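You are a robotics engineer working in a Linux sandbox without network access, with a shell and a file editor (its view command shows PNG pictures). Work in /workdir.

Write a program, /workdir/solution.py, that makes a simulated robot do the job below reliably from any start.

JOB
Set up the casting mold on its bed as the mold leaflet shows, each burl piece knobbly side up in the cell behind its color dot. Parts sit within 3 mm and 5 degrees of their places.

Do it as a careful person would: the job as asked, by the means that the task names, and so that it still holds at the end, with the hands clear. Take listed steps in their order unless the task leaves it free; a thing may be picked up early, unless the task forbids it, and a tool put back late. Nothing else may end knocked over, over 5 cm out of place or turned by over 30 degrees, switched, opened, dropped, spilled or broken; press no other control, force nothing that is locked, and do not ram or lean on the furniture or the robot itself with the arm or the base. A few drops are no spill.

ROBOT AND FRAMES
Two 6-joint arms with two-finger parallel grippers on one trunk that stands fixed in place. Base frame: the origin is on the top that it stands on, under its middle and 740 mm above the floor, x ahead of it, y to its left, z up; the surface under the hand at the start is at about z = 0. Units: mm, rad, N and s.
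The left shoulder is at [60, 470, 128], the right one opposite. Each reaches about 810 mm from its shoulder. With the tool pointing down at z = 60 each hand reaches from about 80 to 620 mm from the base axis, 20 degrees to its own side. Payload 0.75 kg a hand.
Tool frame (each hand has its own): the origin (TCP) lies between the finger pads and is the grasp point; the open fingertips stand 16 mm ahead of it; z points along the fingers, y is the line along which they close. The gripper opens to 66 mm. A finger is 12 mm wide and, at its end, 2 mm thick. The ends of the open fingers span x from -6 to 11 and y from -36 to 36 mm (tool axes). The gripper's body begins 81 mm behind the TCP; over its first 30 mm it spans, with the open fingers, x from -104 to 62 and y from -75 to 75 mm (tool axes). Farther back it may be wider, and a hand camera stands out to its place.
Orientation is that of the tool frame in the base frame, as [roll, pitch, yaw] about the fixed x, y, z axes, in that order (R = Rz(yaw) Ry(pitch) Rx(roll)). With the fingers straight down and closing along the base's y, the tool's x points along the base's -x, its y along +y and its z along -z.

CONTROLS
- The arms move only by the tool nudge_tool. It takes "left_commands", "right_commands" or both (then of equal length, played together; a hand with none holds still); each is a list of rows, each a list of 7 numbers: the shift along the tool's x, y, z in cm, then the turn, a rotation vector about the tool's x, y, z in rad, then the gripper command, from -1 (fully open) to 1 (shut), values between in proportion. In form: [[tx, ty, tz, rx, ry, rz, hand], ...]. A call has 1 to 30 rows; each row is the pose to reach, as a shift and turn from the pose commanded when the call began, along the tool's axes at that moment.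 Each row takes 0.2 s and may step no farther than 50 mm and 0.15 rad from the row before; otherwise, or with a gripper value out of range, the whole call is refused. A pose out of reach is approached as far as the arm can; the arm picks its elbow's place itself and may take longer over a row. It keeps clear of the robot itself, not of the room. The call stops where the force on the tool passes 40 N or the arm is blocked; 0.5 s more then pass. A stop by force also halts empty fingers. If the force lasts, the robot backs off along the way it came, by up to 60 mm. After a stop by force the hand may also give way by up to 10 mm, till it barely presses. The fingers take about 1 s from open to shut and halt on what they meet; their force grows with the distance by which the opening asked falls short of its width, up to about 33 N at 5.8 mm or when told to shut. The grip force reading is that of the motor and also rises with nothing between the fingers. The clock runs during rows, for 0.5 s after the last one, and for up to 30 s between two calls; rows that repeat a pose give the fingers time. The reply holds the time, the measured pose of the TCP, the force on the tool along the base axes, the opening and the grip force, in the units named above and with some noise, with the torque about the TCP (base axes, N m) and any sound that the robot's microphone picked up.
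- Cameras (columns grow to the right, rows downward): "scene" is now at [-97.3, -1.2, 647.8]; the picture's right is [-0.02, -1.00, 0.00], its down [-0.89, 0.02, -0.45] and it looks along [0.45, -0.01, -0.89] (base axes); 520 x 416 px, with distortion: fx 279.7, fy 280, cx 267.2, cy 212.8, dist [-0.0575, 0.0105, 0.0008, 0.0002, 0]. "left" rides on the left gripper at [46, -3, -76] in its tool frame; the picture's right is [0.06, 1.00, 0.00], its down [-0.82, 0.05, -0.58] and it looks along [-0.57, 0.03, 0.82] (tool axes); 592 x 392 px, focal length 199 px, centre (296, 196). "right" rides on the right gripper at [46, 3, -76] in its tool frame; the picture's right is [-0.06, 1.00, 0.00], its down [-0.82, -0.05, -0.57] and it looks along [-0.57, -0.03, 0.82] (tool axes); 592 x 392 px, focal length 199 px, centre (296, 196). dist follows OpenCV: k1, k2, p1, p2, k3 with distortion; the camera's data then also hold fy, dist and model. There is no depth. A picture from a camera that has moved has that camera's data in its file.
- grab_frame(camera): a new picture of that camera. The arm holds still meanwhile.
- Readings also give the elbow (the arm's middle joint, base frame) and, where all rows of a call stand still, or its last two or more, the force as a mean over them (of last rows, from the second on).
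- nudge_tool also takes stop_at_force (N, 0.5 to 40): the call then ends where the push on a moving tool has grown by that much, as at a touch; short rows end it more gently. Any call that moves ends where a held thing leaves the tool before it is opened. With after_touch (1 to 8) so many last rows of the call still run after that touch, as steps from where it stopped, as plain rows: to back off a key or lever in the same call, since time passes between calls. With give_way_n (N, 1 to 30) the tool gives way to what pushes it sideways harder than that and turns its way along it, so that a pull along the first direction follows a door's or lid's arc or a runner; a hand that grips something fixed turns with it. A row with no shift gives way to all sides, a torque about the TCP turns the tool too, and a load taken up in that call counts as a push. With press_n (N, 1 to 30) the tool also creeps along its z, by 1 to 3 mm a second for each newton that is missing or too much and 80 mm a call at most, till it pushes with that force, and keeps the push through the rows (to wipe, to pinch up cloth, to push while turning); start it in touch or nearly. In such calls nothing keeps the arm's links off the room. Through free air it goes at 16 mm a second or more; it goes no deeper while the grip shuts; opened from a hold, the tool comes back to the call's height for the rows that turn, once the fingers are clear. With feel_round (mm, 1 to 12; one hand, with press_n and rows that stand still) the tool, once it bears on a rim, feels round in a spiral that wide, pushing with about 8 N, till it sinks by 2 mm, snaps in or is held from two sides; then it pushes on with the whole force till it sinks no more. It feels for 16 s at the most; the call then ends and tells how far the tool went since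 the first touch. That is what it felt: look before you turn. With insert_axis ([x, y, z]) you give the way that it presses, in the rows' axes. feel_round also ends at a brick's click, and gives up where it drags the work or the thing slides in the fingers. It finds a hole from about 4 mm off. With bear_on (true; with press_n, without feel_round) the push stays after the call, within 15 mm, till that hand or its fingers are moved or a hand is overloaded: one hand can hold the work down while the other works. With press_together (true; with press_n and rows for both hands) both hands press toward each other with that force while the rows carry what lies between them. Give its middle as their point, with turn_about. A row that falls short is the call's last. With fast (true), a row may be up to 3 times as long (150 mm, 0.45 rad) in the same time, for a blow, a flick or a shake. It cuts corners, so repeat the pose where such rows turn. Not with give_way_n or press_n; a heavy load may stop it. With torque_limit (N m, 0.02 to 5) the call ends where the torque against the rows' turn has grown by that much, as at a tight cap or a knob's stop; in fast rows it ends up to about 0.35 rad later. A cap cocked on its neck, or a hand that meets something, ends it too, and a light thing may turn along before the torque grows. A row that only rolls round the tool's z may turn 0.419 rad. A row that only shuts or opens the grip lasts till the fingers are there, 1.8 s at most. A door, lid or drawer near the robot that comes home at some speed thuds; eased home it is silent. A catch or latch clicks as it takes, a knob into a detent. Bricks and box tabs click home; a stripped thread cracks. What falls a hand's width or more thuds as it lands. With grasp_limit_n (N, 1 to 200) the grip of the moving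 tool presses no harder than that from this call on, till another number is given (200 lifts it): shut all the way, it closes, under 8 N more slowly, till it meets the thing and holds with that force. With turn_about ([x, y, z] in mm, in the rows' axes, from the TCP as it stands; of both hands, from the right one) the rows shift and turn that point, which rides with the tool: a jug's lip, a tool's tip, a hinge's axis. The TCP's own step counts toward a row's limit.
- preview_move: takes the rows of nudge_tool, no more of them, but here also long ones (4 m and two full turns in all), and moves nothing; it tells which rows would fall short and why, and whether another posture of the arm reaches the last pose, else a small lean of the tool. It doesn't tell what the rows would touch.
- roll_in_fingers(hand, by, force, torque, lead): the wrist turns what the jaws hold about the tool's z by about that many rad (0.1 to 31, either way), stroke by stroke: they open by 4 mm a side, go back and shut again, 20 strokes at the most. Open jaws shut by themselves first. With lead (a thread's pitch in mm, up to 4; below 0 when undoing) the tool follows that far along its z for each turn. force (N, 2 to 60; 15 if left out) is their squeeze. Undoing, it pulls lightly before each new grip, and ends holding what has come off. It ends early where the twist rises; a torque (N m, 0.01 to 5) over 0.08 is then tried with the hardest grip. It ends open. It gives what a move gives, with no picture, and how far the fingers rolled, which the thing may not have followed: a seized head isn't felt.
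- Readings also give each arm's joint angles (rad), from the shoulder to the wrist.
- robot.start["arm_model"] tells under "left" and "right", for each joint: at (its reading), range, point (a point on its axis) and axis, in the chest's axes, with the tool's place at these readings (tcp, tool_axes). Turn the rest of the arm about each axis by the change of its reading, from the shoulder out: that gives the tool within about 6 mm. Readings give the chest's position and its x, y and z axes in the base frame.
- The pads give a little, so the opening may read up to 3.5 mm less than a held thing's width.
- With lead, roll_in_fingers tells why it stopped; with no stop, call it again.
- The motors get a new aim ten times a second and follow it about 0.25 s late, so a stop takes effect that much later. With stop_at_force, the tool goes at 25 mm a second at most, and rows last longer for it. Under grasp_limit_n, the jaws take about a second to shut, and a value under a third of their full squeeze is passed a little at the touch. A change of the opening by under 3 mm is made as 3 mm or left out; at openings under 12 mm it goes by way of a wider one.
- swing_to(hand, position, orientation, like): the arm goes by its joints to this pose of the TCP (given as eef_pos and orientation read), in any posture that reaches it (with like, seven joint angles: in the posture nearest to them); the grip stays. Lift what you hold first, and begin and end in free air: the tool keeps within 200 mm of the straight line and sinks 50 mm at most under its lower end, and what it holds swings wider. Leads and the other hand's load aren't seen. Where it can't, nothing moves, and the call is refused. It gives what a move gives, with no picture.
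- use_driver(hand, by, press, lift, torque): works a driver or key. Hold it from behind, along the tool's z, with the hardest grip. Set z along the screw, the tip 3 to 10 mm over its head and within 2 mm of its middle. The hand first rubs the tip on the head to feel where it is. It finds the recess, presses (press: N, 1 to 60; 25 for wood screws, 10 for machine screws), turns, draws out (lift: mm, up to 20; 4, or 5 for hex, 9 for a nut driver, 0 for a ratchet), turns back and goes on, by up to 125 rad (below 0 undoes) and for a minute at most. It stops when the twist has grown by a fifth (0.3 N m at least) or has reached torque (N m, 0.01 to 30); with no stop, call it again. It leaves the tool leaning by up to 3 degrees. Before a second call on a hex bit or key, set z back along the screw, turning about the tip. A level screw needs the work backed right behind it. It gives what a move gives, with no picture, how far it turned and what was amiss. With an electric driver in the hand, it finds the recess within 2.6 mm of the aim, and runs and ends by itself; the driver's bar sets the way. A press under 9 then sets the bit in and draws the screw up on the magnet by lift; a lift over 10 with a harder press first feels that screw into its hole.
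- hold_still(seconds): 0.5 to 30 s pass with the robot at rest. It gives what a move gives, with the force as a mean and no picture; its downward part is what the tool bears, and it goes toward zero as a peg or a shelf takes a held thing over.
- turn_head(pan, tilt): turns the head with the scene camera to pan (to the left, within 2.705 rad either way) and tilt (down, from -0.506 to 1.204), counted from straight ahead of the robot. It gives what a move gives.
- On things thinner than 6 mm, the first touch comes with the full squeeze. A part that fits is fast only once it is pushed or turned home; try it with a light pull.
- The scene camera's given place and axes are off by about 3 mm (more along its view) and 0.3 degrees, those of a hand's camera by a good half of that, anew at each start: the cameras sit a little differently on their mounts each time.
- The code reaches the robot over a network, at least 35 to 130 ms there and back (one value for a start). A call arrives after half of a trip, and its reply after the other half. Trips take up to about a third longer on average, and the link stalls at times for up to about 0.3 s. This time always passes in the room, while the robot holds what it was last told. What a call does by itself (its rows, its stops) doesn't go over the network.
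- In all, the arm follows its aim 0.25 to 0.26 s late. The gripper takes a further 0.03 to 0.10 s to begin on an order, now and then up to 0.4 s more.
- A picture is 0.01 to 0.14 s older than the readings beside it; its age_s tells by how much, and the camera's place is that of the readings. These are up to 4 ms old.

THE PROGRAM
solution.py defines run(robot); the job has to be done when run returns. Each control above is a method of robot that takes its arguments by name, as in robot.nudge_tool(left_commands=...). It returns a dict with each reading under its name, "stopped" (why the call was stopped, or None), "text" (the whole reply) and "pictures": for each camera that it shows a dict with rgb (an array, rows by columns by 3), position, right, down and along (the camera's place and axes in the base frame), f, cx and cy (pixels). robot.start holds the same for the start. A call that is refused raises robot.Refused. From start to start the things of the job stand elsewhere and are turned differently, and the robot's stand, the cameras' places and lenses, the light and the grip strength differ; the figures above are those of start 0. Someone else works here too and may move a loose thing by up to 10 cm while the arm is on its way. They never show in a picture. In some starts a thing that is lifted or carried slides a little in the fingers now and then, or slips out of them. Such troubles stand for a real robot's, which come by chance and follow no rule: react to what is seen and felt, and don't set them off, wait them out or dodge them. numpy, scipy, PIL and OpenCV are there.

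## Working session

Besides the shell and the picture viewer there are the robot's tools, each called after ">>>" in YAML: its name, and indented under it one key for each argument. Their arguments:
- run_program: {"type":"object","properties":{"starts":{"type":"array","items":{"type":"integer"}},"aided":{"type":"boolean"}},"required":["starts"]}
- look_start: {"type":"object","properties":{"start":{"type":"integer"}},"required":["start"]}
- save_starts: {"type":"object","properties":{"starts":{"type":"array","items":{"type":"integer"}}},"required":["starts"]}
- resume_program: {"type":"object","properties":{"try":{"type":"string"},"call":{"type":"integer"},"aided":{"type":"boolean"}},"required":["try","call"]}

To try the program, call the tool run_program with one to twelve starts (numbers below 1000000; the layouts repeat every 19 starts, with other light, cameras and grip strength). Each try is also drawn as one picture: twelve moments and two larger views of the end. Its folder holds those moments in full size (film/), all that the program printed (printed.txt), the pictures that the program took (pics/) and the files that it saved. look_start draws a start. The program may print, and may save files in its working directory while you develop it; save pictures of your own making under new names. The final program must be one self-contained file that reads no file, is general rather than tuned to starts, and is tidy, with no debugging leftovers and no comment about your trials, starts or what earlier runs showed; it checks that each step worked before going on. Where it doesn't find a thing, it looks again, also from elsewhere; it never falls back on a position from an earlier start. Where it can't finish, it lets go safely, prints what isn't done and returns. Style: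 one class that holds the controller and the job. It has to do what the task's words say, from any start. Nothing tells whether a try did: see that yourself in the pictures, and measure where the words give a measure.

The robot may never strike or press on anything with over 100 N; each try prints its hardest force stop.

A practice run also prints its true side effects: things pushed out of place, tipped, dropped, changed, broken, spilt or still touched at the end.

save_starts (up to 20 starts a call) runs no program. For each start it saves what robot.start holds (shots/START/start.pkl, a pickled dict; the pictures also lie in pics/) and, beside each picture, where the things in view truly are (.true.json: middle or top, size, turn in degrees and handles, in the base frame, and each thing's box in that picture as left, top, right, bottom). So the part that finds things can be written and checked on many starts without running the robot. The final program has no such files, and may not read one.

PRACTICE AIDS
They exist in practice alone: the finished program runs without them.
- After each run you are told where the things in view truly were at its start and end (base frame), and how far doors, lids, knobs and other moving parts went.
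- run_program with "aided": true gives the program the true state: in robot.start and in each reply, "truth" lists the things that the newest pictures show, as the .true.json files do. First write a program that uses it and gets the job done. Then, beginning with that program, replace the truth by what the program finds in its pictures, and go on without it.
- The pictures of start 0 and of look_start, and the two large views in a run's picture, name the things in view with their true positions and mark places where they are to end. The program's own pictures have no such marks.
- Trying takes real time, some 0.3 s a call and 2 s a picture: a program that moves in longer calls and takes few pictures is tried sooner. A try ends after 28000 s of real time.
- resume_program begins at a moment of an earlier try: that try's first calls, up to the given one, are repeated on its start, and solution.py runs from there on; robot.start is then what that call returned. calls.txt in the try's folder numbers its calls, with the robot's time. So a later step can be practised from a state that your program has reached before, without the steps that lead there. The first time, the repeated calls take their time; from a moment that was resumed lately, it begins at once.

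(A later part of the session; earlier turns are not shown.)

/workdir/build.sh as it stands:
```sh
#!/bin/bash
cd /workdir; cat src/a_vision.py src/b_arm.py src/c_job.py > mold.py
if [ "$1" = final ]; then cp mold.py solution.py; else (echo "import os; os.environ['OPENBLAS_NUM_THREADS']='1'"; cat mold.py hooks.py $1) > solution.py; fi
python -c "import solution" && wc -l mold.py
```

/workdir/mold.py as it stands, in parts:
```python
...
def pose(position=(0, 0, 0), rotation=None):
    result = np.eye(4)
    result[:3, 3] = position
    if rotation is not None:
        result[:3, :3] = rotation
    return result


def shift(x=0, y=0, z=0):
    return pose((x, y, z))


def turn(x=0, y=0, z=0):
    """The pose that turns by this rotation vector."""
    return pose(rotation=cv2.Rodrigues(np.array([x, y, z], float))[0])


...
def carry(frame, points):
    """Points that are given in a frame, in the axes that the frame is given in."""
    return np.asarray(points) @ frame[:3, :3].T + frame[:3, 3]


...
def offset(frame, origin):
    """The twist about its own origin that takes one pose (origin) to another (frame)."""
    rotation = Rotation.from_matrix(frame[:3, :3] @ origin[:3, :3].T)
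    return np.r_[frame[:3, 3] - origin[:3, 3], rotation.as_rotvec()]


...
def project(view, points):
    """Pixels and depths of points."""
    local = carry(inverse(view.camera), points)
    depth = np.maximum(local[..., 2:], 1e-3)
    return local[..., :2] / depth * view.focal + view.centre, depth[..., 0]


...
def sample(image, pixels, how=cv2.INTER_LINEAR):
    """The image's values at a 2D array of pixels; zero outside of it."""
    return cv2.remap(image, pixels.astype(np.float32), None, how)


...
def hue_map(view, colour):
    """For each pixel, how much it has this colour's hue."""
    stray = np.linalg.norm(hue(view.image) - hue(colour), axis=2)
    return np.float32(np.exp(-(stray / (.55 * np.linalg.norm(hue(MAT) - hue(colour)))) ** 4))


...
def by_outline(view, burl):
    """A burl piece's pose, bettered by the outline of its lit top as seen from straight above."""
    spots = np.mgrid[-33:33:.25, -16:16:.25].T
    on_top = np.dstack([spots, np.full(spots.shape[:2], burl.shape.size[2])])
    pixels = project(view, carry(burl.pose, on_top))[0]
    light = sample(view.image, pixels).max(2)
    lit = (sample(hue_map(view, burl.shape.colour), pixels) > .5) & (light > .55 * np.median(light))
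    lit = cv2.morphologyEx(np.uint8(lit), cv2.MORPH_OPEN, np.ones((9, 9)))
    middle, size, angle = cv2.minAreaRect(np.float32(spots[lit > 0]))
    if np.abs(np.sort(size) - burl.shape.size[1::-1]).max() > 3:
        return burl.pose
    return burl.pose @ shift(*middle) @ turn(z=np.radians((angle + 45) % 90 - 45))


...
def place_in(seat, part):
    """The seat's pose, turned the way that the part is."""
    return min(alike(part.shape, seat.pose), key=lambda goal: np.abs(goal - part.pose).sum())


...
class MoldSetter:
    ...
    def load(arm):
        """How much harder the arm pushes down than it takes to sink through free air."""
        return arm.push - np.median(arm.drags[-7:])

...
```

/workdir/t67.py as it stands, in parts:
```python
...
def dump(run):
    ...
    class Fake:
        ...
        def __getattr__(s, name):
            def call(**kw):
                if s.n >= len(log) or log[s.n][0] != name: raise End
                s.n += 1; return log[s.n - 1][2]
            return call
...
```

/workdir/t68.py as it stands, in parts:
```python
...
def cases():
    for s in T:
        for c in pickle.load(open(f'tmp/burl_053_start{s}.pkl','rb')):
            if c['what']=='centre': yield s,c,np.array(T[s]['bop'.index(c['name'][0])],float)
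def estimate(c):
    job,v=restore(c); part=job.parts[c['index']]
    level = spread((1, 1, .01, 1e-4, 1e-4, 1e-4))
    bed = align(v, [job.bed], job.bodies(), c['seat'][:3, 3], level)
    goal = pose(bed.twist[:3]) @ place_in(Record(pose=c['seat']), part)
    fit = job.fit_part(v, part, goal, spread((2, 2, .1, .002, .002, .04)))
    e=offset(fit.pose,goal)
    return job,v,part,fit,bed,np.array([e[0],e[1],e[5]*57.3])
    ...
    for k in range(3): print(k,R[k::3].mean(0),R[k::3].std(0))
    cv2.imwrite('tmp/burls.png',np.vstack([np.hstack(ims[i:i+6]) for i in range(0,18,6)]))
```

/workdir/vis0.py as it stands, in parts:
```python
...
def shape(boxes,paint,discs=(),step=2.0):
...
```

```bash
cd /workdir && sed -i 's/s.n += 1; return log\[s.n - 1\]\[2\]/s.n += 1; s.truth=log[s.n-1][2].get("truth", s.truth); return log[s.n - 1][2]/' t67.py && (python t67.py 054_start2 054_start13 & python t67.py 054_start6; wait) 2>&1 | grep -v "Trouble\|mold is"; cat > t71.py <<'EOF'
from t68 import *
T2={2:[(-2,0,0),(0,0,-2),(-1,1,-1)],6:[(-1,0,1),(-1,1,0),(-1,0,3)],13:[(-1,2,0),(-1,0,1),(0,0,2)]}
ims=[]
for s in T2:
    for c in pickle.load(open(f'tmp/burl_054_start{s}.pkl','rb')):
        if c['what']!='centre': continue
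        t=np.array(T2[s]['bop'.index(c['name'][0])],float)
        job,v,part,fit,bed,e=estimate(c)
        goal = pose(bed.twist[:3]) @ place_in(Record(pose=c['seat']), part)
        part.pose=fit.pose; p=by_outline(v,part); o=offset(p,goal)
        print(s,c['name'][:3],t,'edge',e,'outline',np.array([o[0],o[1],o[5]*57.3]),p is part.pose)
        g=np.stack(np.meshgrid(np.arange(-40,40.1,.125),np.arange(-20,20.1,.125)),-1)
        px=project(v,carry(p,np.dstack([g,np.full(g.shape[:2],31)])))[0]
        im=sample(v.image,px,cv2.INTER_CUBIC)[...,::-1].clip(0,255).astype(np.uint8).copy()
        m=np.uint8(sample(hue_map(v,part.shape.colour),px)>.5)
        cv2.drawContours(im,cv2.findContours(m,cv2.RETR_LIST,cv2.CHAIN_APPROX_NONE)[0],-1,(0,255,255),1)
        cv2.rectangle(im,(11*8,7*8),(69*8,33*8),(0,0,255),1); ims.append(im)
cv2.imwrite('tmp/burls.png',np.vstack([np.hstack(ims[i:i+3]) for i in range(0,len(ims),3)]))
EOF
python t71.py
```

```text
054_start6 1137 1137 35
054_start2 1341 1341 32
054_start13 1286 1286 32
2 blu [-2.  0.  0.] edge [-0.92 -0.64 -0.43] outline [-1.29 -0.39 -0.43] False
2 ora [ 0.  0. -2.] edge [ 0.95 -0.4  -0.41] outline [ 0.84 -0.19 -2.53] False
2 pur [-1.  1. -1.] edge [-0.78  0.31 -0.38] outline [-0.9   0.74 -0.92] False
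6 blu [-1.  0.  1.] edge [-0.83 -0.18  0.39] outline [-1.33 -0.18  0.39] False
6 ora [-1.  1.  0.] edge [0.31 0.55 0.06] outline [0.44 1.05 0.06] False
6 pur [-1.  0.  3.] edge [-0.82 -0.44  2.24] outline [-1.06 -0.77  2.86] False
13 blu [-1.  2.  0.] edge [-0.06  0.6   0.3 ] outline [-0.57  0.97  0.3 ] False
13 ora [-1.  0.  1.] edge [-0.33  0.18  0.52] outline [-1.44 -0.71  0.52] False
13 pur [0. 0. 2.] edge [0.71 0.38 1.46] outline [0.72 0.01 1.46] False
```

View /workdir/tmp/burls.png

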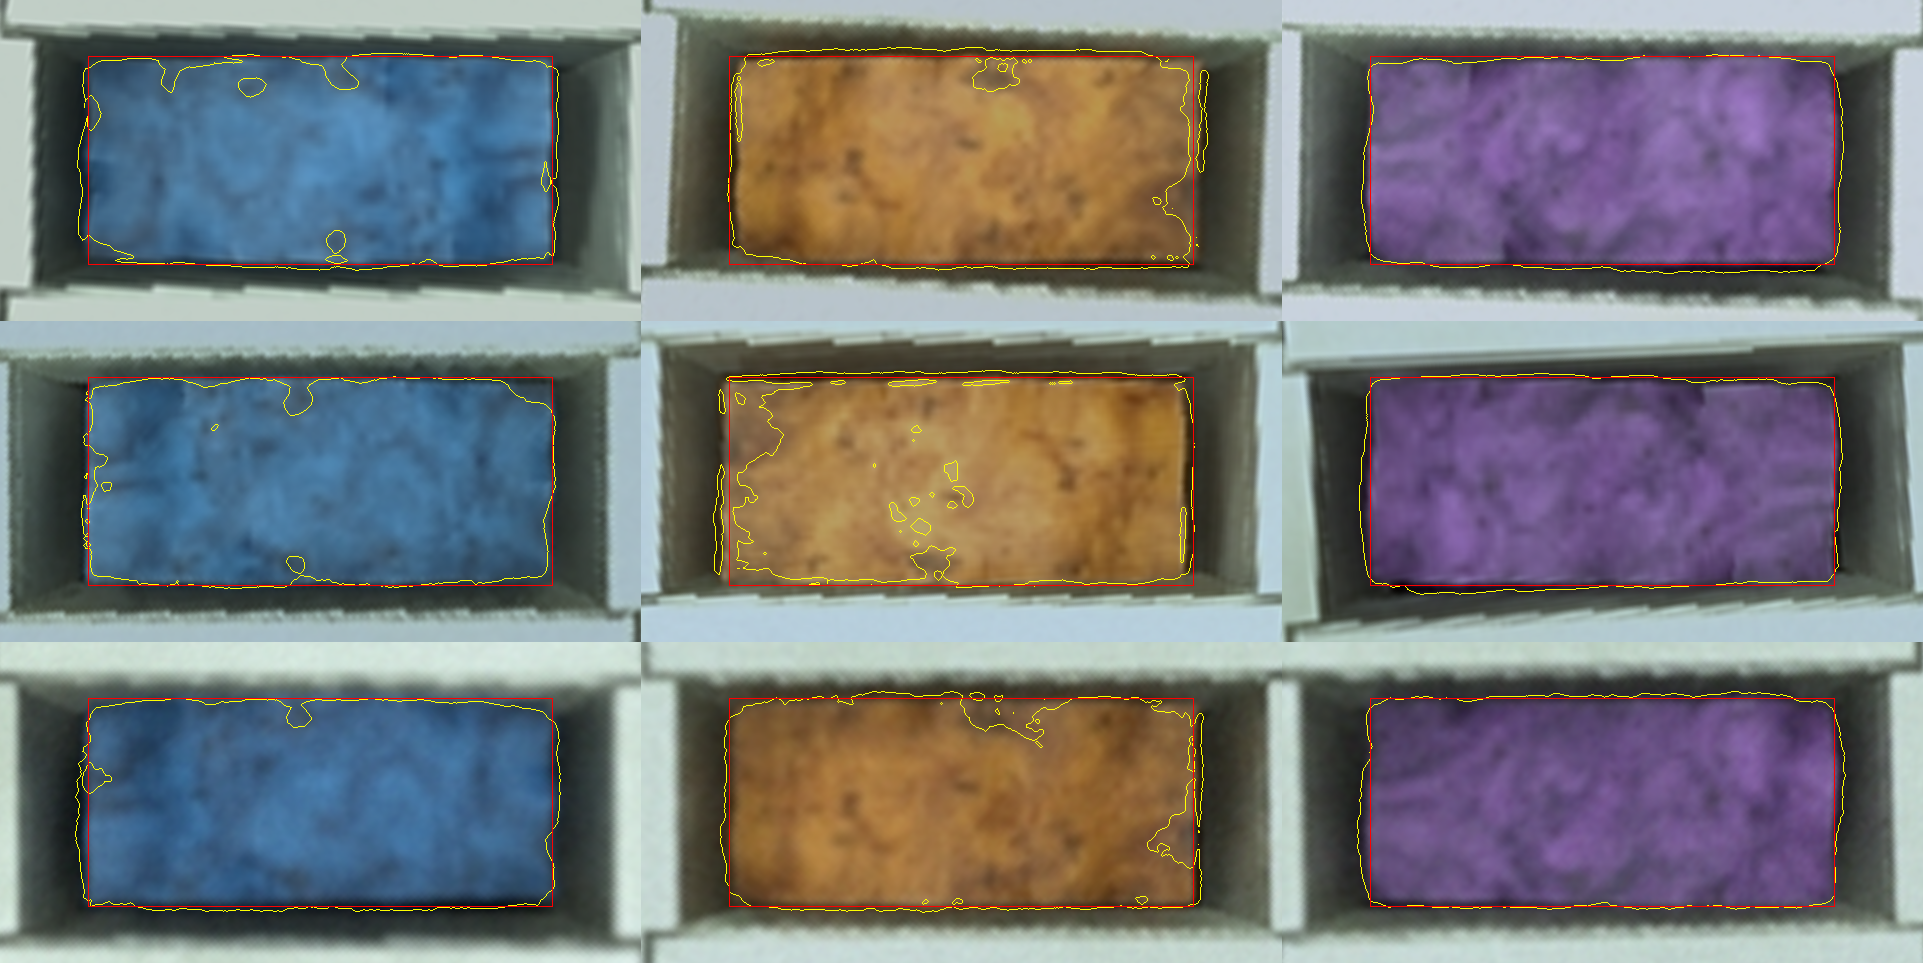

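```bash
cd /workdir && cat > t72.py <<'EOF'
from t68 import *
T2={2:[(-2,0,0),(0,0,-2),(-1,1,-1)],6:[(-1,0,1),(-1,1,0),(-1,0,3)],13:[(-1,2,0),(-1,0,1),(0,0,2)]}
L=list(cases())+[(s,c,np.array(T2[s]['bop'.index(c['name'][0])],float)) for s in T2 for c in pickle.load(open(f'tmp/burl_054_start{s}.pkl','rb')) if c['what']=='centre']
C=[]
spots = np.mgrid[-33:33:.25, -16:16:.25].T
for s,c,t in L:
    job,v,part,fit,bed,e=estimate(c)
    goal = pose(bed.twist[:3]) @ place_in(Record(pose=c['seat']), part)
    px=project(v,carry(fit.pose,np.dstack([spots,np.full(spots.shape[:2],31)])))[0]
    C.append((t,goal,fit.pose,sample(v.image,px).max(2),sample(hue_map(v,part.shape.colour),px)))
for h in (.5,.2,.1,.05,.01):
  for b in (.45,.55,.65):
    R=[];S=[]
    for t,goal,p,light,hm in C:
        lit=cv2.morphologyEx(np.uint8((hm>h)&(light>b*np.median(light))),cv2.MORPH_OPEN,np.ones((9,9)))
        m,size,a=cv2.minAreaRect(np.float32(spots[lit>0])); S.append(np.sort(size))
        o=offset(p@shift(*m)@turn(z=np.radians((a+45)%90-45)),goal); R.append(t-[o[0],o[1],o[5]*57.3])
    R=np.array(R);S=np.array(S);print(h,b,'rms',np.sqrt((R**2).mean(0)),'max',np.abs(R).max(0),'size',S.mean(0),S.min(0),S.max(0))
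EOF
python t72.py
```

```text
0.5 0.45 rms [0.52 0.46 0.8 ] max [1.56 1.38 2.43] size [26.36 58.49] [25.5  56.48] [27.75 60.04]
0.5 0.55 rms [0.48 0.43 0.67] max [1.44 1.26 1.88] size [26.08 58.21] [25.25 56.25] [27.   59.75]
0.5 0.65 rms [0.46 0.41 0.72] max [1.31 1.26 1.88] size [25.77 57.96] [25.22 56.  ] [26.5  59.33]
0.2 0.45 rms [0.38 0.42 0.81] max [1.06 1.12 2.24] size [26.83 58.92] [25.75 57.42] [28.25 60.07]
0.2 0.55 rms [0.37 0.41 0.61] max [0.93 1.   1.88] size [26.41 58.54] [25.75 57.25] [27.5  59.75]
0.2 0.65 rms [0.35 0.38 0.64] max [0.81 1.   1.88] size [26.04 58.24] [25.5 57. ] [26.5  59.32]
0.1 0.45 rms [0.46 0.46 0.85] max [1.81 1.11 2.47] size [27.08 59.06] [26. 58.] [28.75 62.59]
0.1 0.55 rms [0.35 0.42 0.76] max [0.71 0.92 1.88] size [26.57 58.58] [25.75 57.75] [27.75 59.75]
0.1 0.65 rms [0.34 0.39 0.66] max [0.73 0.85 1.88] size [26.15 58.28] [25.5 57.5] [26.75 59.32]
0.05 0.45 rms [0.63 0.64 1.02] max [2.34 2.38 3.02] size [27.59 59.3 ] [26. 58.] [31.52 63.72]
0.05 0.55 rms [0.35 0.58 0.81] max [0.71 2.17 2.05] size [26.81 58.58] [25.75 57.75] [30.25 59.75]
0.05 0.65 rms [0.34 0.53 0.7 ] max [0.73 2.29 1.95] size [26.32 58.28] [25.5 57.5] [30.   59.32]
0.01 0.45 rms [1.1  0.67 0.81] max [2.5  1.86 1.88] size [29.46 61.61] [26.25 58.25] [31.75 65.75]
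0.01 0.55 rms [0.79 0.69 0.83] max [2.3  1.78 2.68] size [28.41 60.14] [26.   57.75] [31.75 65.75]
0.01 0.65 rms [0.92 0.78 0.98] max [2.3  2.32 4.56] size [27.4  59.63] [25.5 57.5] [31.75 68.41]
```

```bash
cd /workdir && python - <<'EOF'
p='src/a_vision.py'; s=open(p).read()
a="pixels) > .5) & (light > .55 * np.median(light))"; assert a in s
open(p,'w').write(s.replace(a,"pixels) > .2) & (light > .65 * np.median(light))"))
EOF
./build.sh final && cmp solution.py mold.py && cp -r src keep/src_055 && cp solution.py keep/final_055.py && awk 'length>100' solution.py | wc -l && grep -n "open(\|pickle\|truth\|imwrite\|import \|print(" solution.py; grep -n "#" solution.py | grep -v "\-\-\-\-" | cut -c1-150; python -m pyflakes solution.py 2>&1 | head
```

```text
1936 mold.py
0
8:from functools import partial
9:from itertools import permutations, product
10:from types import SimpleNamespace as Record
12:import cv2
13:import numpy as np
14:from scipy.spatial.distance import cdist
15:from scipy.spatial.transform import Rotation
1272:    def footprint(self, part, frame):
1290:            points, bare = self.footprint(part, spot)
1454:            bare = self.footprint(part, landing)[1]
1915:                print('Trouble:', trouble)
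1927:                print('Trouble:', trouble)
1930:            print('Not done:', ', '.join(missing) or 'the whole mold')
1932:            print('The mold is set up.')
156:                     lines=ring((-37.5, 37.5, 37.5, -37.5), (-3, -3, 3, 3), 40))  # a bevelled top
574:# Errors of an arm: joint offsets, two sags, its base, its camera's mount, and a local remainder.
595:    fold = np.arccos(np.clip(cosine, -1, .97))  # an elbow that gets straight may flip over
659:LEAN = .17  # by how much a part is leant as it enters its seat
660:CELL_REACH = 13  # how deep the fingers may go between the walls, which yield a little
661:CELL_OPENING = 3.2  # and by how much they open there
662:CENTRED, TOLERANCE = 1.7, 3  # how near to its place a burl piece is set, and has to be
663:TOUCH, PRESS = 2.5, 7  # the pushes (N) that tell a touch and that bring a part home
664:MOST_SPLAY = 3.5  # by how much the walls' tops may part
665:HOME = {'wall': 1.6, 'divider': 4, 'yoke': 2.1}  # how high a part may read when it is home
666:MOST_TILT = .3  # how far the hand follows the tilt of a fallen part
667:SHOVE = 60  # how far a part is pushed that the fingers cannot get round
668:PATIENCE = 24  # after so many troubles the job is given up
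670:# How far below its top a standing part is gripped, and at which places along it, the best first.
704:SETBACKS = Trouble, ValueError, cv2.error  # the last two come of pictures that make no sense
722:        self.spilt = False  # whether a missing part may have fallen into the mold
1438:        # The pads centre and square the part; it keeps its place in their plane.
python3.13: No module named pyflakes
grep: warning: stray \ before -
grep: warning: stray \ before -
grep: warning: stray \ before -
```

>>> run_program:
  starts: [135,136,137,138,139,140,141,142,143,144,145,146]

```text
start 135: the program ran to its end; ended at 1468 s after 943 calls; force stops 0; side effects: none; picture: runs/055_start135/film.png
truly, at the start (base frame, mm): slotted side wall middle [144.0, 266.0, 23.0], turned -154.0 degrees; red clamp yoke middle [313.0, 278.0, 20.0], turned -22.0 degrees; slotted side wall middle [143.0, 122.0, 23.0], turned 52.0 degrees; red clamp yoke middle [519.0, 361.0, 20.0], turned 98.0 degrees; white mold divider middle [249.0, -150.0, 25.0], turned -101.0 degrees; white mold divider middle [241.0, -193.0, 25.0], turned -101.0 degrees; white mold divider middle [232.0, -237.0, 25.0], turned -101.0 degrees; white mold divider middle [223.0, -280.0, 25.0], turned -101.0 degrees; blue burl piece middle [452.0, -198.0, 17.0], turned -103.0 degrees; orange burl piece middle [349.0, -212.0, 17.0], turned 85.0 degrees; purple burl piece middle [346.0, -141.0, 17.0], turned -89.0 degrees; divider holder middle [236.0, -215.0, 8.0], turned -101.0 degrees; mold leaflet middle [589.0, 65.0, 133.0], turned -87.0 degrees
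truly, at the end (base frame, mm): slotted side wall middle [351.0, 51.0, 31.0], turned 90.0 degrees; red clamp yoke middle [310.0, 124.0, 47.0], turned -90.0 degrees; slotted side wall middle [269.0, 51.0, 31.0], turned -90.0 degrees; red clamp yoke middle [309.0, -22.0, 47.0], turned 90.0 degrees; white mold divider middle [310.0, 70.0, 34.0], turned -90.0 degrees; white mold divider middle [310.0, 108.0, 34.0], turned -90.0 degrees; white mold divider middle [310.0, -7.0, 34.0], turned -90.0 degrees; white mold divider middle [310.0, 32.0, 34.0], turned 90.0 degrees; blue burl piece middle [309.0, 88.0, 31.0], turned 91.0 degrees; orange burl piece middle [310.0, 50.0, 31.0], turned 92.0 degrees; purple burl piece middle [310.0, 11.0, 31.0], turned -89.0 degrees; white oil strainer middle [303.0, 540.0, 21.0], turned -90.0 degrees; small steel washer middle [245.0, 605.0, 21.0], turned -90.0 degrees; red exhaust valve middle [303.0, 585.0, 17.0], turned -90.0 degrees; short green vane middle [303.0, 630.0, 20.0], turned 0.0 degrees; pump parts board middle [275.0, 645.0, 12.0], turned -90.0 degrees
The mold is set up.

start 136: the program ran to its end; ended at 1609 s after 1011 calls; force stops 0; side effects: none; picture: runs/055_start136/film.png
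truly, at the start (base frame, mm): slotted side wall middle [443.0, 374.0, 23.0], turned -177.0 degrees; red clamp yoke middle [452.0, 270.0, 20.0], turned 128.0 degrees; slotted side wall middle [284.0, 268.0, 23.0], turned -72.0 degrees; red clamp yoke middle [394.0, 182.0, 20.0], turned 102.0 degrees; white mold divider middle [241.0, -158.0, 25.0], turned -86.0 degrees; white mold divider middle [245.0, -201.0, 25.0], turned -86.0 degrees; white mold divider middle [248.0, -245.0, 25.0], turned -86.0 degrees; white mold divider middle [251.0, -289.0, 25.0], turned -86.0 degrees; blue burl piece middle [336.0, -175.0, 17.0], turned 144.0 degrees; orange burl piece middle [459.0, -294.0, 17.0], turned 150.0 degrees; purple burl piece middle [417.0, -52.0, 17.0], turned -26.0 degrees; divider holder middle [246.0, -223.0, 8.0], turned -86.0 degrees; mold leaflet middle [580.0, -9.0, 133.0], turned -93.0 degrees
truly, at the end (base frame, mm): slotted side wall middle [269.0, 51.0, 31.0], turned -90.0 degrees; red clamp yoke middle [309.0, 124.0, 47.0], turned -90.0 degrees; slotted side wall middle [351.0, 51.0, 31.0], turned 90.0 degrees; red clamp yoke middle [309.0, -22.0, 47.0], turned -90.0 degrees; white mold divider middle [309.0, -6.0, 34.0], turned 90.0 degrees; white mold divider middle [309.0, 31.0, 34.0], turned -90.0 degrees; white mold divider middle [309.0, 107.0, 34.0], turned -90.0 degrees; white mold divider middle [309.0, 69.0, 34.0], turned 90.0 degrees; blue burl piece middle [309.0, 88.0, 31.0], turned 90.0 degrees; orange burl piece middle [310.0, 50.0, 31.0], turned 88.0 degrees; purple burl piece middle [310.0, 12.0, 31.0], turned 92.0 degrees; white oil strainer middle [303.0, 540.0, 21.0], turned -90.0 degrees; small steel washer middle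 [245.0, 605.0, 21.0], turned -90.0 degrees; red exhaust valve middle [303.0, 585.0, 17.0], turned -90.0 degrees; short green vane middle [303.0, 630.0, 20.0], turned 0.0 degrees; small steel washer middle [245.0, 665.0, 21.0], turned -90.0 degrees
The mold is set up.

start 137: the program ran to its end; ended at 2369 s after 1387 calls; force stops 0; side effects: none; picture: runs/055_start137/film.png
truly, at the start (base frame, mm): slotted side wall middle [257.0, 218.0, 23.0], turned -79.0 degrees; red clamp yoke middle [487.0, 367.0, 20.0], turned -46.0 degrees; slotted side wall middle [139.0, 72.0, 23.0], turned -109.0 degrees; red clamp yoke middle [384.0, 81.0, 20.0], turned 159.0 degrees; white mold divider middle [102.0, -56.0, 25.0], turned -87.0 degrees; white mold divider middle [105.0, -100.0, 25.0], turned -87.0 degrees; white mold divider middle [107.0, -144.0, 25.0], turned -87.0 degrees; white mold divider middle [110.0, -188.0, 25.0], turned -87.0 degrees; blue burl piece middle [402.0, -266.0, 17.0], turned -87.0 degrees; orange burl piece middle [210.0, -369.0, 17.0], turned 146.0 degrees; purple burl piece middle [360.0, -114.0, 17.0], turned 143.0 degrees; mold leaflet middle [523.0, 66.0, 133.0], turned -90.0 degrees; divider holder middle [106.0, -122.0, 8.0], turned -87.0 degrees
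truly, at the end (base frame, mm): slotted side wall middle [216.0, -57.0, 37.0], turned -95.0 degrees; red clamp yoke middle [136.0, 84.0, 20.0], turned 21.0 degrees; slotted side wall middle [298.0, -59.0, 37.0], turned 84.0 degrees; red clamp yoke middle [250.0, -128.0, 56.0], turned 88.0 degrees; white mold divider middle [258.0, -39.0, 34.0], turned 89.0 degrees; white mold divider middle [262.0, -1.0, 34.0], turned 89.0 degrees; white mold divider middle [255.0, -77.0, 34.0], turned -91.0 degrees; white mold divider middle [251.0, -115.0, 20.0], turned 89.0 degrees; blue burl piece middle [266.0, -17.0, 31.0], turned 89.0 degrees; orange burl piece middle [261.0, -59.0, 31.0], turned -90.0 degrees; purple burl piece middle [257.0, -96.0, 31.0], turned 89.0 degrees; white oil strainer middle [253.0, 490.0, 21.0], turned -90.0 degrees; red exhaust valve middle [253.0, 535.0, 17.0], turned -90.0 degrees; small steel washer middle [195.0, 555.0, 21.0], turned -90.0 degrees; short green vane middle [253.0, 580.0, 20.0], turned 0.0 degrees; pump parts board middle [225.0, 595.0, 12.0], turned -90.0 degrees
Trouble: the right arm stopped: stopped in row 7 (right hand): the held thing left the tool; the commanded pose is now the measured one
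Trouble: the right arm stopped: stopped in row 4 (right hand): the held thing left the tool; the commanded pose is now the measured one
Trouble: the right yoke is not in its seat
Trouble: out of place: divider 1, divider 2, divider 3, divider 4, left yoke
Trouble: out of place: near wall
Trouble: out of place: far wall
Trouble: the fingers missed the yoke
Trouble: out of place: blue burl piece, orange burl piece, purple burl piece
Trouble: the fingers met something at the wall
Trouble: there is no way to move the burl
Trouble: there is no way to move the burl
Trouble: the wall is not as it was seen
Trouble: the fingers met something at the divider
Trouble: the wall is not as it was seen
Trouble: the fingers met something at the burl
Trouble: the yoke is not where it was seen
Trouble: the fingers met something at the wall
Trouble: the fingers met something at the burl
Trouble: the fingers met something at the wall
Trouble: the fingers met something at the burl
Trouble: the fingers met something at the burl
Trouble: the fingers met something at the wall
Trouble: the fingers met something at the wall
Trouble: the fingers met something at the burl
Not done: near wall, far wall, divider 1, divider 2, divider 3, divider 4, blue burl piece, orange burl piece, purple burl piece, left yoke, right yoke

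start 138: the program ran to its end; ended at 1423 s after 919 calls; force stops 0; side effects: none; picture: runs/055_start138/film.png
truly, at the start (base frame, mm): slotted side wall middle [221.0, 323.0, 23.0], turned -88.0 degrees; red clamp yoke middle [312.0, 347.0, 20.0], turned 136.0 degrees; slotted side wall middle [157.0, 208.0, 23.0], turned 90.0 degrees; red clamp yoke middle [283.0, 174.0, 20.0], turned 103.0 degrees; white mold divider middle [145.0, -169.0, 25.0], turned -111.0 degrees; white mold divider middle [130.0, -211.0, 25.0], turned -111.0 degrees; white mold divider middle [114.0, -252.0, 25.0], turned -111.0 degrees; white mold divider middle [99.0, -293.0, 25.0], turned -111.0 degrees; blue burl piece middle [300.0, -275.0, 17.0], turned -68.0 degrees; orange burl piece middle [220.0, -328.0, 17.0], turned 159.0 degrees; purple burl piece middle [278.0, -178.0, 17.0], turned -73.0 degrees; mold leaflet middle [532.0, 5.0, 133.0], turned -81.0 degrees; divider holder middle [122.0, -231.0, 8.0], turned -111.0 degrees; white oil strainer middle [253.0, 490.0, 21.0], turned -90.0 degrees
truly, at the end (base frame, mm): slotted side wall middle [301.0, 0.0, 31.0], turned 90.0 degrees; red clamp yoke middle [259.0, 72.0, 47.0], turned 90.0 degrees; slotted side wall middle [219.0, -1.0, 31.0], turned -90.0 degrees; red clamp yoke middle [260.0, -74.0, 47.0], turned 90.0 degrees; white mold divider middle [260.0, -19.0, 34.0], turned -90.0 degrees; white mold divider middle [260.0, -57.0, 34.0], turned 90.0 degrees; white mold divider middle [260.0, 19.0, 34.0], turned -90.0 degrees; white mold divider middle [260.0, 57.0, 34.0], turned -90.0 degrees; blue burl piece middle [259.0, 38.0, 31.0], turned -90.0 degrees; orange burl piece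 middle [260.0, 1.0, 31.0], turned 90.0 degrees; purple burl piece middle [260.0, -38.0, 31.0], turned -92.0 degrees; white oil strainer middle [253.0, 490.0, 21.0], turned -90.0 degrees; red exhaust valve middle [253.0, 535.0, 17.0], turned -90.0 degrees; small steel washer middle [195.0, 555.0, 21.0], turned -90.0 degrees; short green vane middle [253.0, 580.0, 20.0], turned 0.0 degrees; pump parts board middle [225.0, 595.0, 12.0], turned -90.0 degrees
Trouble: the burl is not as it was seen
The mold is set up.

start 139: the program ran to its end; ended at 1409 s after 907 calls; force stops 0; side effects: none; picture: runs/055_start139/film.png
truly, at the start (base frame, mm): slotted side wall middle [203.0, 266.0, 23.0], turned -125.0 degrees; red clamp yoke middle [127.0, 93.0, 20.0], turned 66.0 degrees; slotted side wall middle [368.0, 120.0, 23.0], turned -45.0 degrees; red clamp yoke middle [353.0, 382.0, 20.0], turned 131.0 degrees; white mold divider middle [115.0, -188.0, 25.0], turned -56.0 degrees; white mold divider middle [139.0, -225.0, 25.0], turned -56.0 degrees; white mold divider middle [164.0, -262.0, 25.0], turned -56.0 degrees; white mold divider middle [188.0, -298.0, 25.0], turned -56.0 degrees; blue burl piece middle [302.0, -227.0, 17.0], turned -147.0 degrees; orange burl piece middle [229.0, -429.0, 17.0], turned 156.0 degrees; purple burl piece middle [393.0, -88.0, 17.0], turned -58.0 degrees; mold leaflet middle [561.0, 62.0, 133.0], turned -89.0 degrees; divider holder middle [151.0, -243.0, 8.0], turned -56.0 degrees
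truly, at the end (base frame, mm): slotted side wall middle [219.0, 1.0, 31.0], turned -90.0 degrees; red clamp yoke middle [260.0, -72.0, 47.0], turned -90.0 degrees; slotted side wall middle [301.0, 1.0, 31.0], turned 90.0 degrees; red clamp yoke middle [260.0, 74.0, 47.0], turned 90.0 degrees; white mold divider middle [261.0, -56.0, 34.0], turned 90.0 degrees; white mold divider middle [260.0, -18.0, 34.0], turned -90.0 degrees; white mold divider middle [260.0, 58.0, 34.0], turned 90.0 degrees; white mold divider middle [260.0, 20.0, 34.0], turned 90.0 degrees; blue burl piece middle [261.0, 38.0, 31.0], turned -92.0 degrees; orange burl piece middle [261.0, 0.0, 31.0], turned -90.0 degrees; purple burl piece middle [260.0, -38.0, 31.0], turned -88.0 degrees; white oil strainer middle [253.0, 490.0, 21.0], turned -90.0 degrees; red exhaust valve middle [253.0, 535.0, 17.0], turned -90.0 degrees; small steel washer middle [195.0, 555.0, 21.0], turned -90.0 degrees; short green vane middle [253.0, 580.0, 20.0], turned 0.0 degrees; pump parts board middle [225.0, 595.0, 12.0], turned -90.0 degrees
The mold is set up.

start 140: the program ran to its end; ended at 1958 s after 1223 calls; force stops 0; side effects: none; picture: runs/055_start140/film.png
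truly, at the start (base frame, mm): slotted side wall middle [195.0, -41.0, 23.0], turned 81.0 degrees; red clamp yoke middle [447.0, 259.0, 20.0], turned -104.0 degrees; slotted side wall middle [159.0, 201.0, 23.0], turned 126.0 degrees; red clamp yoke middle [426.0, 129.0, 20.0], turned 148.0 degrees; white mold divider middle [280.0, -262.0, 25.0], turned -118.0 degrees; white mold divider middle [259.0, -301.0, 25.0], turned -118.0 degrees; white mold divider middle [239.0, -340.0, 25.0], turned -118.0 degrees; white mold divider middle [218.0, -379.0, 25.0], turned -118.0 degrees; blue burl piece middle [435.0, -265.0, 17.0], turned 99.0 degrees; orange burl piece middle [457.0, -333.0, 17.0], turned 102.0 degrees; purple burl piece middle [428.0, -209.0, 17.0], turned -65.0 degrees; flat middle plate middle [414.0, 475.0, 15.0], turned -90.0 degrees; plate rest middle [410.0, 475.0, 6.0], turned -90.0 degrees; white oil strainer middle [303.0, 440.0, 21.0], turned -90.0 degrees; red exhaust valve middle [303.0, 485.0, 17.0], turned -90.0 degrees; short green vane middle [303.0, 530.0, 20.0], turned 0.0 degrees
truly, at the end (base frame, mm): slotted side wall middle [269.0, -51.0, 31.0], turned -90.0 degrees; red clamp yoke middle [310.0, 22.0, 47.0], turned 90.0 degrees; slotted side wall middle [351.0, -50.0, 31.0], turned 90.0 degrees; red clamp yoke middle [310.0, -123.0, 47.0], turned 90.0 degrees; white mold divider middle [309.0, -69.0, 34.0], turned -90.0 degrees; white mold divider middle [309.0, -107.0, 34.0], turned 90.0 degrees; white mold divider middle [309.0, -31.0, 34.0], turned 90.0 degrees; white mold divider middle [309.0, 6.0, 34.0], turned 90.0 degrees; blue burl piece middle [309.0, -13.0, 31.0], turned 90.0 degrees; orange burl piece middle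 [311.0, -50.0, 31.0], turned -88.0 degrees; purple burl piece middle [310.0, -87.0, 31.0], turned -89.0 degrees; small steel washer middle [245.0, 505.0, 21.0], turned -90.0 degrees; small steel washer middle [245.0, 565.0, 21.0], turned -90.0 degrees; red exhaust valve middle [303.0, 485.0, 17.0], turned -90.0 degrees; short green vane middle [303.0, 530.0, 20.0], turned 0.0 degrees; white oil strainer middle [303.0, 440.0, 21.0], turned -90.0 degrees
Trouble: out of place: left yoke
The mold is set up.

start 141: the program ran to its end; ended at 1718 s after 1138 calls; force stops 0; side effects: none; picture: runs/055_start141/film.png
truly, at the start (base frame, mm): slotted side wall middle [184.0, 54.0, 23.0], turned 77.0 degrees; red clamp yoke middle [491.0, 306.0, 20.0], turned 163.0 degrees; slotted side wall middle [201.0, 290.0, 23.0], turned -88.0 degrees; red clamp yoke middle [378.0, 263.0, 20.0], turned 92.0 degrees; white mold divider middle [191.0, -227.0, 25.0], turned -101.0 degrees; white mold divider middle [183.0, -270.0, 25.0], turned -101.0 degrees; white mold divider middle [174.0, -313.0, 25.0], turned -101.0 degrees; white mold divider middle [166.0, -356.0, 25.0], turned -101.0 degrees; blue burl piece middle [297.0, -304.0, 17.0], turned -53.0 degrees; orange burl piece middle [319.0, -374.0, 17.0], turned -71.0 degrees; purple burl piece middle [388.0, -226.0, 17.0], turned -71.0 degrees; mold leaflet middle [571.0, -50.0, 133.0], turned -89.0 degrees; divider holder middle [178.0, -291.0, 8.0], turned -101.0 degrees; red rim gasket middle [310.0, -790.0, 5.0], turned -90.0 degrees
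truly, at the end (base frame, mm): slotted side wall middle [351.0, -50.0, 31.0], turned 90.0 degrees; red clamp yoke middle [491.0, 306.0, 20.0], turned 163.0 degrees; slotted side wall middle [269.0, -51.0, 31.0], turned -90.0 degrees; red clamp yoke middle [378.0, 263.0, 20.0], turned 92.0 degrees; white mold divider middle [310.0, -107.0, 34.0], turned 90.0 degrees; white mold divider middle [310.0, -69.0, 34.0], turned 90.0 degrees; white mold divider middle [310.0, -31.0, 34.0], turned 90.0 degrees; white mold divider middle [310.0, 6.0, 34.0], turned 90.0 degrees; blue burl piece middle [109.0, 28.0, 17.0], turned 180.0 degrees; orange burl piece middle [319.0, -374.0, 17.0], turned -71.0 degrees; purple burl piece middle [388.0, -226.0, 17.0], turned -71.0 degrees; red exhaust valve middle [303.0, 485.0, 17.0], turned -90.0 degrees; short green vane middle [303.0, 530.0, 20.0], turned 0.0 degrees; white oil strainer middle [303.0, 440.0, 21.0], turned -90.0 degrees; pump parts board middle [275.0, 545.0, 12.0], turned -90.0 degrees; short green vane middle [303.0, 570.0, 20.0], turned 0.0 degrees
Trouble: the right arm does not get to its goal
Trouble: the right arm does not get to its goal
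Trouble: the right arm does not get to its goal
Trouble: the right arm does not get to its goal
Trouble: the right arm does not get to its goal
Trouble: the right arm does not get to its goal
Trouble: the right arm does not get to its goal
Trouble: the right arm does not get to its goal
Trouble: the right arm does not get to its goal
Trouble: the right arm does not get to its goal
Trouble: the right arm does not get to its goal
Trouble: the right arm does not get to its goal
Trouble: the right arm does not get to its goal
Trouble: the right arm does not get to its goal
Trouble: the right arm does not get to its goal
Trouble: the right arm does not get to its goal
Trouble: the right arm does not get to its goal
Trouble: the right arm does not get to its goal
Trouble: the right arm does not get to its goal
Trouble: the right arm does not get to its goal
Trouble: the right arm does not get to its goal
Trouble: the right arm does not get to its goal
Trouble: the right arm does not get to its goal
Trouble: the right arm does not get to its goal
Trouble: the right arm does not get to its goal
Trouble: the right arm does not get to its goal
Not done: blue burl piece, orange burl piece, purple burl piece, left yoke, right yoke

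start 142: the program ran to its end; ended at 1538 s after 951 calls; force stops 0; side effects: none; picture: runs/055_start142/film.png
truly, at the start (base frame, mm): slotted side wall middle [132.0, 93.0, 23.0], turned 6.0 degrees; red clamp yoke middle [450.0, 175.0, 20.0], turned -168.0 degrees; slotted side wall middle [328.0, 287.0, 23.0], turned -134.0 degrees; red clamp yoke middle [438.0, -10.0, 20.0], turned 32.0 degrees; white mold divider middle [153.0, -60.0, 25.0], turned -66.0 degrees; white mold divider middle [171.0, -100.0, 25.0], turned -66.0 degrees; white mold divider middle [189.0, -140.0, 25.0], turned -66.0 degrees; white mold divider middle [207.0, -180.0, 25.0], turned -66.0 degrees; blue burl piece middle [316.0, -139.0, 17.0], turned -89.0 degrees; orange burl piece middle [504.0, -229.0, 17.0], turned 141.0 degrees; purple burl piece middle [429.0, -109.0, 17.0], turned 76.0 degrees; divider holder middle [180.0, -120.0, 8.0], turned -66.0 degrees; mold leaflet middle [599.0, 79.0, 133.0], turned -88.0 degrees; white oil strainer middle [303.0, 540.0, 21.0], turned -90.0 degrees
truly, at the end (base frame, mm): slotted side wall middle [351.0, 51.0, 31.0], turned 90.0 degrees; red clamp yoke middle [309.0, 124.0, 47.0], turned -90.0 degrees; slotted side wall middle [269.0, 51.0, 31.0], turned -90.0 degrees; red clamp yoke middle [310.0, -22.0, 47.0], turned 90.0 degrees; white mold divider middle [310.0, 107.0, 34.0], turned 90.0 degrees; white mold divider middle [309.0, -7.0, 34.0], turned 90.0 degrees; white mold divider middle [310.0, 31.0, 34.0], turned -90.0 degrees; white mold divider middle [310.0, 69.0, 34.0], turned 90.0 degrees; blue burl piece middle [309.0, 87.0, 31.0], turned 92.0 degrees; orange burl piece middle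 [309.0, 50.0, 31.0], turned -91.0 degrees; purple burl piece middle [310.0, 13.0, 31.0], turned 90.0 degrees; white oil strainer middle [303.0, 540.0, 21.0], turned -90.0 degrees; small steel washer middle [245.0, 605.0, 21.0], turned -90.0 degrees; red exhaust valve middle [303.0, 585.0, 17.0], turned -90.0 degrees; short green vane middle [303.0, 630.0, 20.0], turned 0.0 degrees; small steel washer middle [245.0, 665.0, 21.0], turned -90.0 degrees
The mold is set up.

start 143: the program ran to its end; ended at 1358 s after 862 calls; force stops 0; side effects: none; picture: runs/055_start143/film.png
truly, at the start (base frame, mm): slotted side wall middle [138.0, 87.0, 23.0], turned -74.0 degrees; red clamp yoke middle [327.0, 167.0, 20.0], turned 52.0 degrees; slotted side wall middle [220.0, 199.0, 23.0], turned 101.0 degrees; red clamp yoke middle [192.0, -91.0, 20.0], turned -41.0 degrees; white mold divider middle [258.0, -237.0, 25.0], turned -127.0 degrees; white mold divider middle [231.0, -272.0, 25.0], turned -127.0 degrees; white mold divider middle [205.0, -307.0, 25.0], turned -127.0 degrees; white mold divider middle [178.0, -342.0, 25.0], turned -127.0 degrees; blue burl piece middle [346.0, -251.0, 17.0], turned -73.0 degrees; orange burl piece middle [526.0, -284.0, 17.0], turned 115.0 degrees; purple burl piece middle [420.0, -183.0, 17.0], turned -136.0 degrees; mold leaflet middle [566.0, 58.0, 133.0], turned -89.0 degrees; divider holder middle [218.0, -290.0, 8.0], turned -127.0 degrees
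truly, at the end (base frame, mm): slotted side wall middle [269.0, -49.0, 31.0], turned -90.0 degrees; red clamp yoke middle [310.0, 24.0, 47.0], turned 90.0 degrees; slotted side wall middle [351.0, -49.0, 31.0], turned 90.0 degrees; red clamp yoke middle [310.0, -122.0, 47.0], turned -90.0 degrees; white mold divider middle [310.0, -68.0, 34.0], turned -90.0 degrees; white mold divider middle [310.0, -106.0, 34.0], turned -90.0 degrees; white mold divider middle [310.0, -30.0, 34.0], turned 90.0 degrees; white mold divider middle [310.0, 7.0, 34.0], turned 90.0 degrees; blue burl piece middle [310.0, -12.0, 31.0], turned -88.0 degrees; orange burl piece middle [311.0, -51.0, 31.0], turned -89.0 degrees; purple burl piece middle [309.0, -88.0, 31.0], turned -89.0 degrees; small steel washer middle [245.0, 505.0, 21.0], turned -90.0 degrees; small steel washer middle [245.0, 565.0, 21.0], turned -90.0 degrees; red exhaust valve middle [303.0, 485.0, 17.0], turned -90.0 degrees; short green vane middle [303.0, 530.0, 20.0], turned 0.0 degrees; white oil strainer middle [303.0, 440.0, 21.0], turned -90.0 degrees
The mold is set up.

start 144: the program ran to its end; ended at 1407 s after 904 calls; force stops 0; side effects: none; picture: runs/055_start144/film.png
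truly, at the start (base frame, mm): slotted side wall middle [401.0, 259.0, 23.0], turned 36.0 degrees; red clamp yoke middle [376.0, -17.0, 20.0], turned 168.0 degrees; slotted side wall middle [153.0, 67.0, 23.0], turned -158.0 degrees; red clamp yoke middle [247.0, 175.0, 20.0], turned 92.0 degrees; white mold divider middle [132.0, -213.0, 25.0], turned -79.0 degrees; white mold divider middle [140.0, -256.0, 25.0], turned -79.0 degrees; white mold divider middle [148.0, -299.0, 25.0], turned -79.0 degrees; white mold divider middle [157.0, -342.0, 25.0], turned -79.0 degrees; blue burl piece middle [240.0, -321.0, 17.0], turned -92.0 degrees; orange burl piece middle [261.0, -418.0, 17.0], turned 143.0 degrees; purple burl piece middle [326.0, -249.0, 17.0], turned -77.0 degrees; flat middle plate middle [364.0, 425.0, 15.0], turned -90.0 degrees; plate rest middle [360.0, 425.0, 6.0], turned -90.0 degrees; black end cover middle [364.0, 575.0, 11.0], turned -87.0 degrees; short green vane middle [253.0, 480.0, 20.0], turned 0.0 degrees; red exhaust valve middle [253.0, 435.0, 17.0], turned -90.0 degrees
truly, at the end (base frame, mm): slotted side wall middle [219.0, -99.0, 31.0], turned -90.0 degrees; red clamp yoke middle [260.0, -172.0, 47.0], turned 90.0 degrees; slotted side wall middle [301.0, -99.0, 31.0], turned 90.0 degrees; red clamp yoke middle [260.0, -26.0, 47.0], turned 90.0 degrees; white mold divider middle [260.0, -80.0, 34.0], turned -90.0 degrees; white mold divider middle [260.0, -42.0, 34.0], turned 90.0 degrees; white mold divider middle [260.0, -156.0, 34.0], turned -90.0 degrees; white mold divider middle [260.0, -118.0, 34.0], turned -90.0 degrees; blue burl piece middle [260.0, -62.0, 31.0], turned 90.0 degrees; orange burl piece middle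 [259.0, -101.0, 31.0], turned 90.0 degrees; purple burl piece middle [260.0, -139.0, 31.0], turned -90.0 degrees; short green vane middle [253.0, 520.0, 20.0], turned 0.0 degrees; short green vane middle [253.0, 480.0, 20.0], turned 0.0 degrees; tall brown vane middle [253.0, 560.0, 25.0], turned 0.0 degrees; small steel washer middle [195.0, 515.0, 21.0], turned -90.0 degrees; small steel washer middle [195.0, 455.0, 21.0], turned -90.0 degrees
Trouble: the left arm stopped: stopped in row 6 (left hand): the held thing left the tool; the commanded pose is now the measured one
Trouble: the burl is not as it was seen
The mold is set up.

start 145: the program ran to its end; ended at 1549 s after 952 calls; force stops 0; side effects: none; picture: runs/055_start145/film.png
truly, at the start (base frame, mm): slotted side wall middle [205.0, 103.0, 23.0], turned 2.0 degrees; red clamp yoke middle [443.0, 207.0, 20.0], turned -94.0 degrees; slotted side wall middle [246.0, 270.0, 23.0], turned 114.0 degrees; red clamp yoke middle [252.0, 153.0, 20.0], turned -89.0 degrees; white mold divider middle [147.0, -148.0, 25.0], turned -53.0 degrees; white mold divider middle [173.0, -183.0, 25.0], turned -53.0 degrees; white mold divider middle [200.0, -218.0, 25.0], turned -53.0 degrees; white mold divider middle [226.0, -253.0, 25.0], turned -53.0 degrees; blue burl piece middle [347.0, -321.0, 17.0], turned -73.0 degrees; orange burl piece middle [458.0, -408.0, 17.0], turned 52.0 degrees; purple burl piece middle [392.0, -189.0, 17.0], turned -87.0 degrees; mold leaflet middle [576.0, -67.0, 133.0], turned -79.0 degrees; divider holder middle [187.0, -201.0, 8.0], turned -53.0 degrees; white oil strainer middle [303.0, 440.0, 21.0], turned -90.0 degrees
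truly, at the end (base frame, mm): slotted side wall middle [351.0, -49.0, 31.0], turned 90.0 degrees; red clamp yoke middle [309.0, -122.0, 47.0], turned 90.0 degrees; slotted side wall middle [269.0, -49.0, 31.0], turned -90.0 degrees; red clamp yoke middle [310.0, 24.0, 47.0], turned -90.0 degrees; white mold divider middle [310.0, -69.0, 34.0], turned 90.0 degrees; white mold divider middle [310.0, -106.0, 34.0], turned -90.0 degrees; white mold divider middle [310.0, -31.0, 34.0], turned -90.0 degrees; white mold divider middle [310.0, 7.0, 34.0], turned 90.0 degrees; blue burl piece middle [310.0, -12.0, 31.0], turned -90.0 degrees; orange burl piece middle [310.0, -51.0, 31.0], turned -90.0 degrees; purple burl piece middle [309.0, -88.0, 31.0], turned 90.0 degrees; red exhaust valve middle [303.0, 485.0, 17.0], turned -90.0 degrees; white oil strainer middle [303.0, 440.0, 21.0], turned -90.0 degrees; pump parts board middle [275.0, 545.0, 12.0], turned -90.0 degrees; short green vane middle [303.0, 570.0, 20.0], turned 0.0 degrees; tall brown vane middle [303.0, 610.0, 25.0], turned 0.0 degrees
The mold is set up.

start 146: the program ran to its end; ended at 1524 s after 947 calls; force stops 0; side effects: none; picture: runs/055_start146/film.png
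truly, at the start (base frame, mm): slotted side wall middle [76.0, 167.0, 23.0], turned 113.0 degrees; red clamp yoke middle [486.0, 335.0, 20.0], turned -47.0 degrees; slotted side wall middle [287.0, 224.0, 23.0], turned -23.0 degrees; red clamp yoke middle [387.0, 104.0, 20.0], turned -18.0 degrees; white mold divider middle [92.0, -122.0, 25.0], turned -73.0 degrees; white mold divider middle [105.0, -164.0, 25.0], turned -73.0 degrees; white mold divider middle [118.0, -206.0, 25.0], turned -73.0 degrees; white mold divider middle [131.0, -248.0, 25.0], turned -73.0 degrees; blue burl piece middle [388.0, -176.0, 17.0], turned 152.0 degrees; orange burl piece middle [229.0, -305.0, 17.0], turned -21.0 degrees; purple burl piece middle [246.0, -152.0, 17.0], turned -97.0 degrees; mold leaflet middle [555.0, 48.0, 133.0], turned -89.0 degrees; divider holder middle [111.0, -185.0, 8.0], turned -73.0 degrees
truly, at the end (base frame, mm): slotted side wall middle [219.0, 51.0, 31.0], turned -90.0 degrees; red clamp yoke middle [260.0, -23.0, 47.0], turned 90.0 degrees; slotted side wall middle [301.0, 51.0, 31.0], turned 90.0 degrees; red clamp yoke middle [261.0, 123.0, 47.0], turned 90.0 degrees; white mold divider middle [260.0, -7.0, 34.0], turned 90.0 degrees; white mold divider middle [260.0, 69.0, 34.0], turned -90.0 degrees; white mold divider middle [260.0, 107.0, 34.0], turned -90.0 degrees; white mold divider middle [260.0, 31.0, 34.0], turned 90.0 degrees; blue burl piece middle [260.0, 87.0, 31.0], turned 89.0 degrees; orange burl piece middle [261.0, 51.0, 31.0], turned -89.0 degrees; purple burl piece middle [260.0, 13.0, 31.0], turned -91.0 degrees; white oil strainer middle [253.0, 540.0, 21.0], turned -90.0 degrees; red exhaust valve middle [253.0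, 585.0, 17.0], turned -90.0 degrees; small steel washer middle [195.0, 605.0, 21.0], turned -90.0 degrees; short green vane middle [253.0, 630.0, 20.0], turned 0.0 degrees; flat middle plate middle [364.0, 575.0, 15.0], turned -90.0 degrees
Trouble: the burl is not as it was seen
The mold is set up.
```

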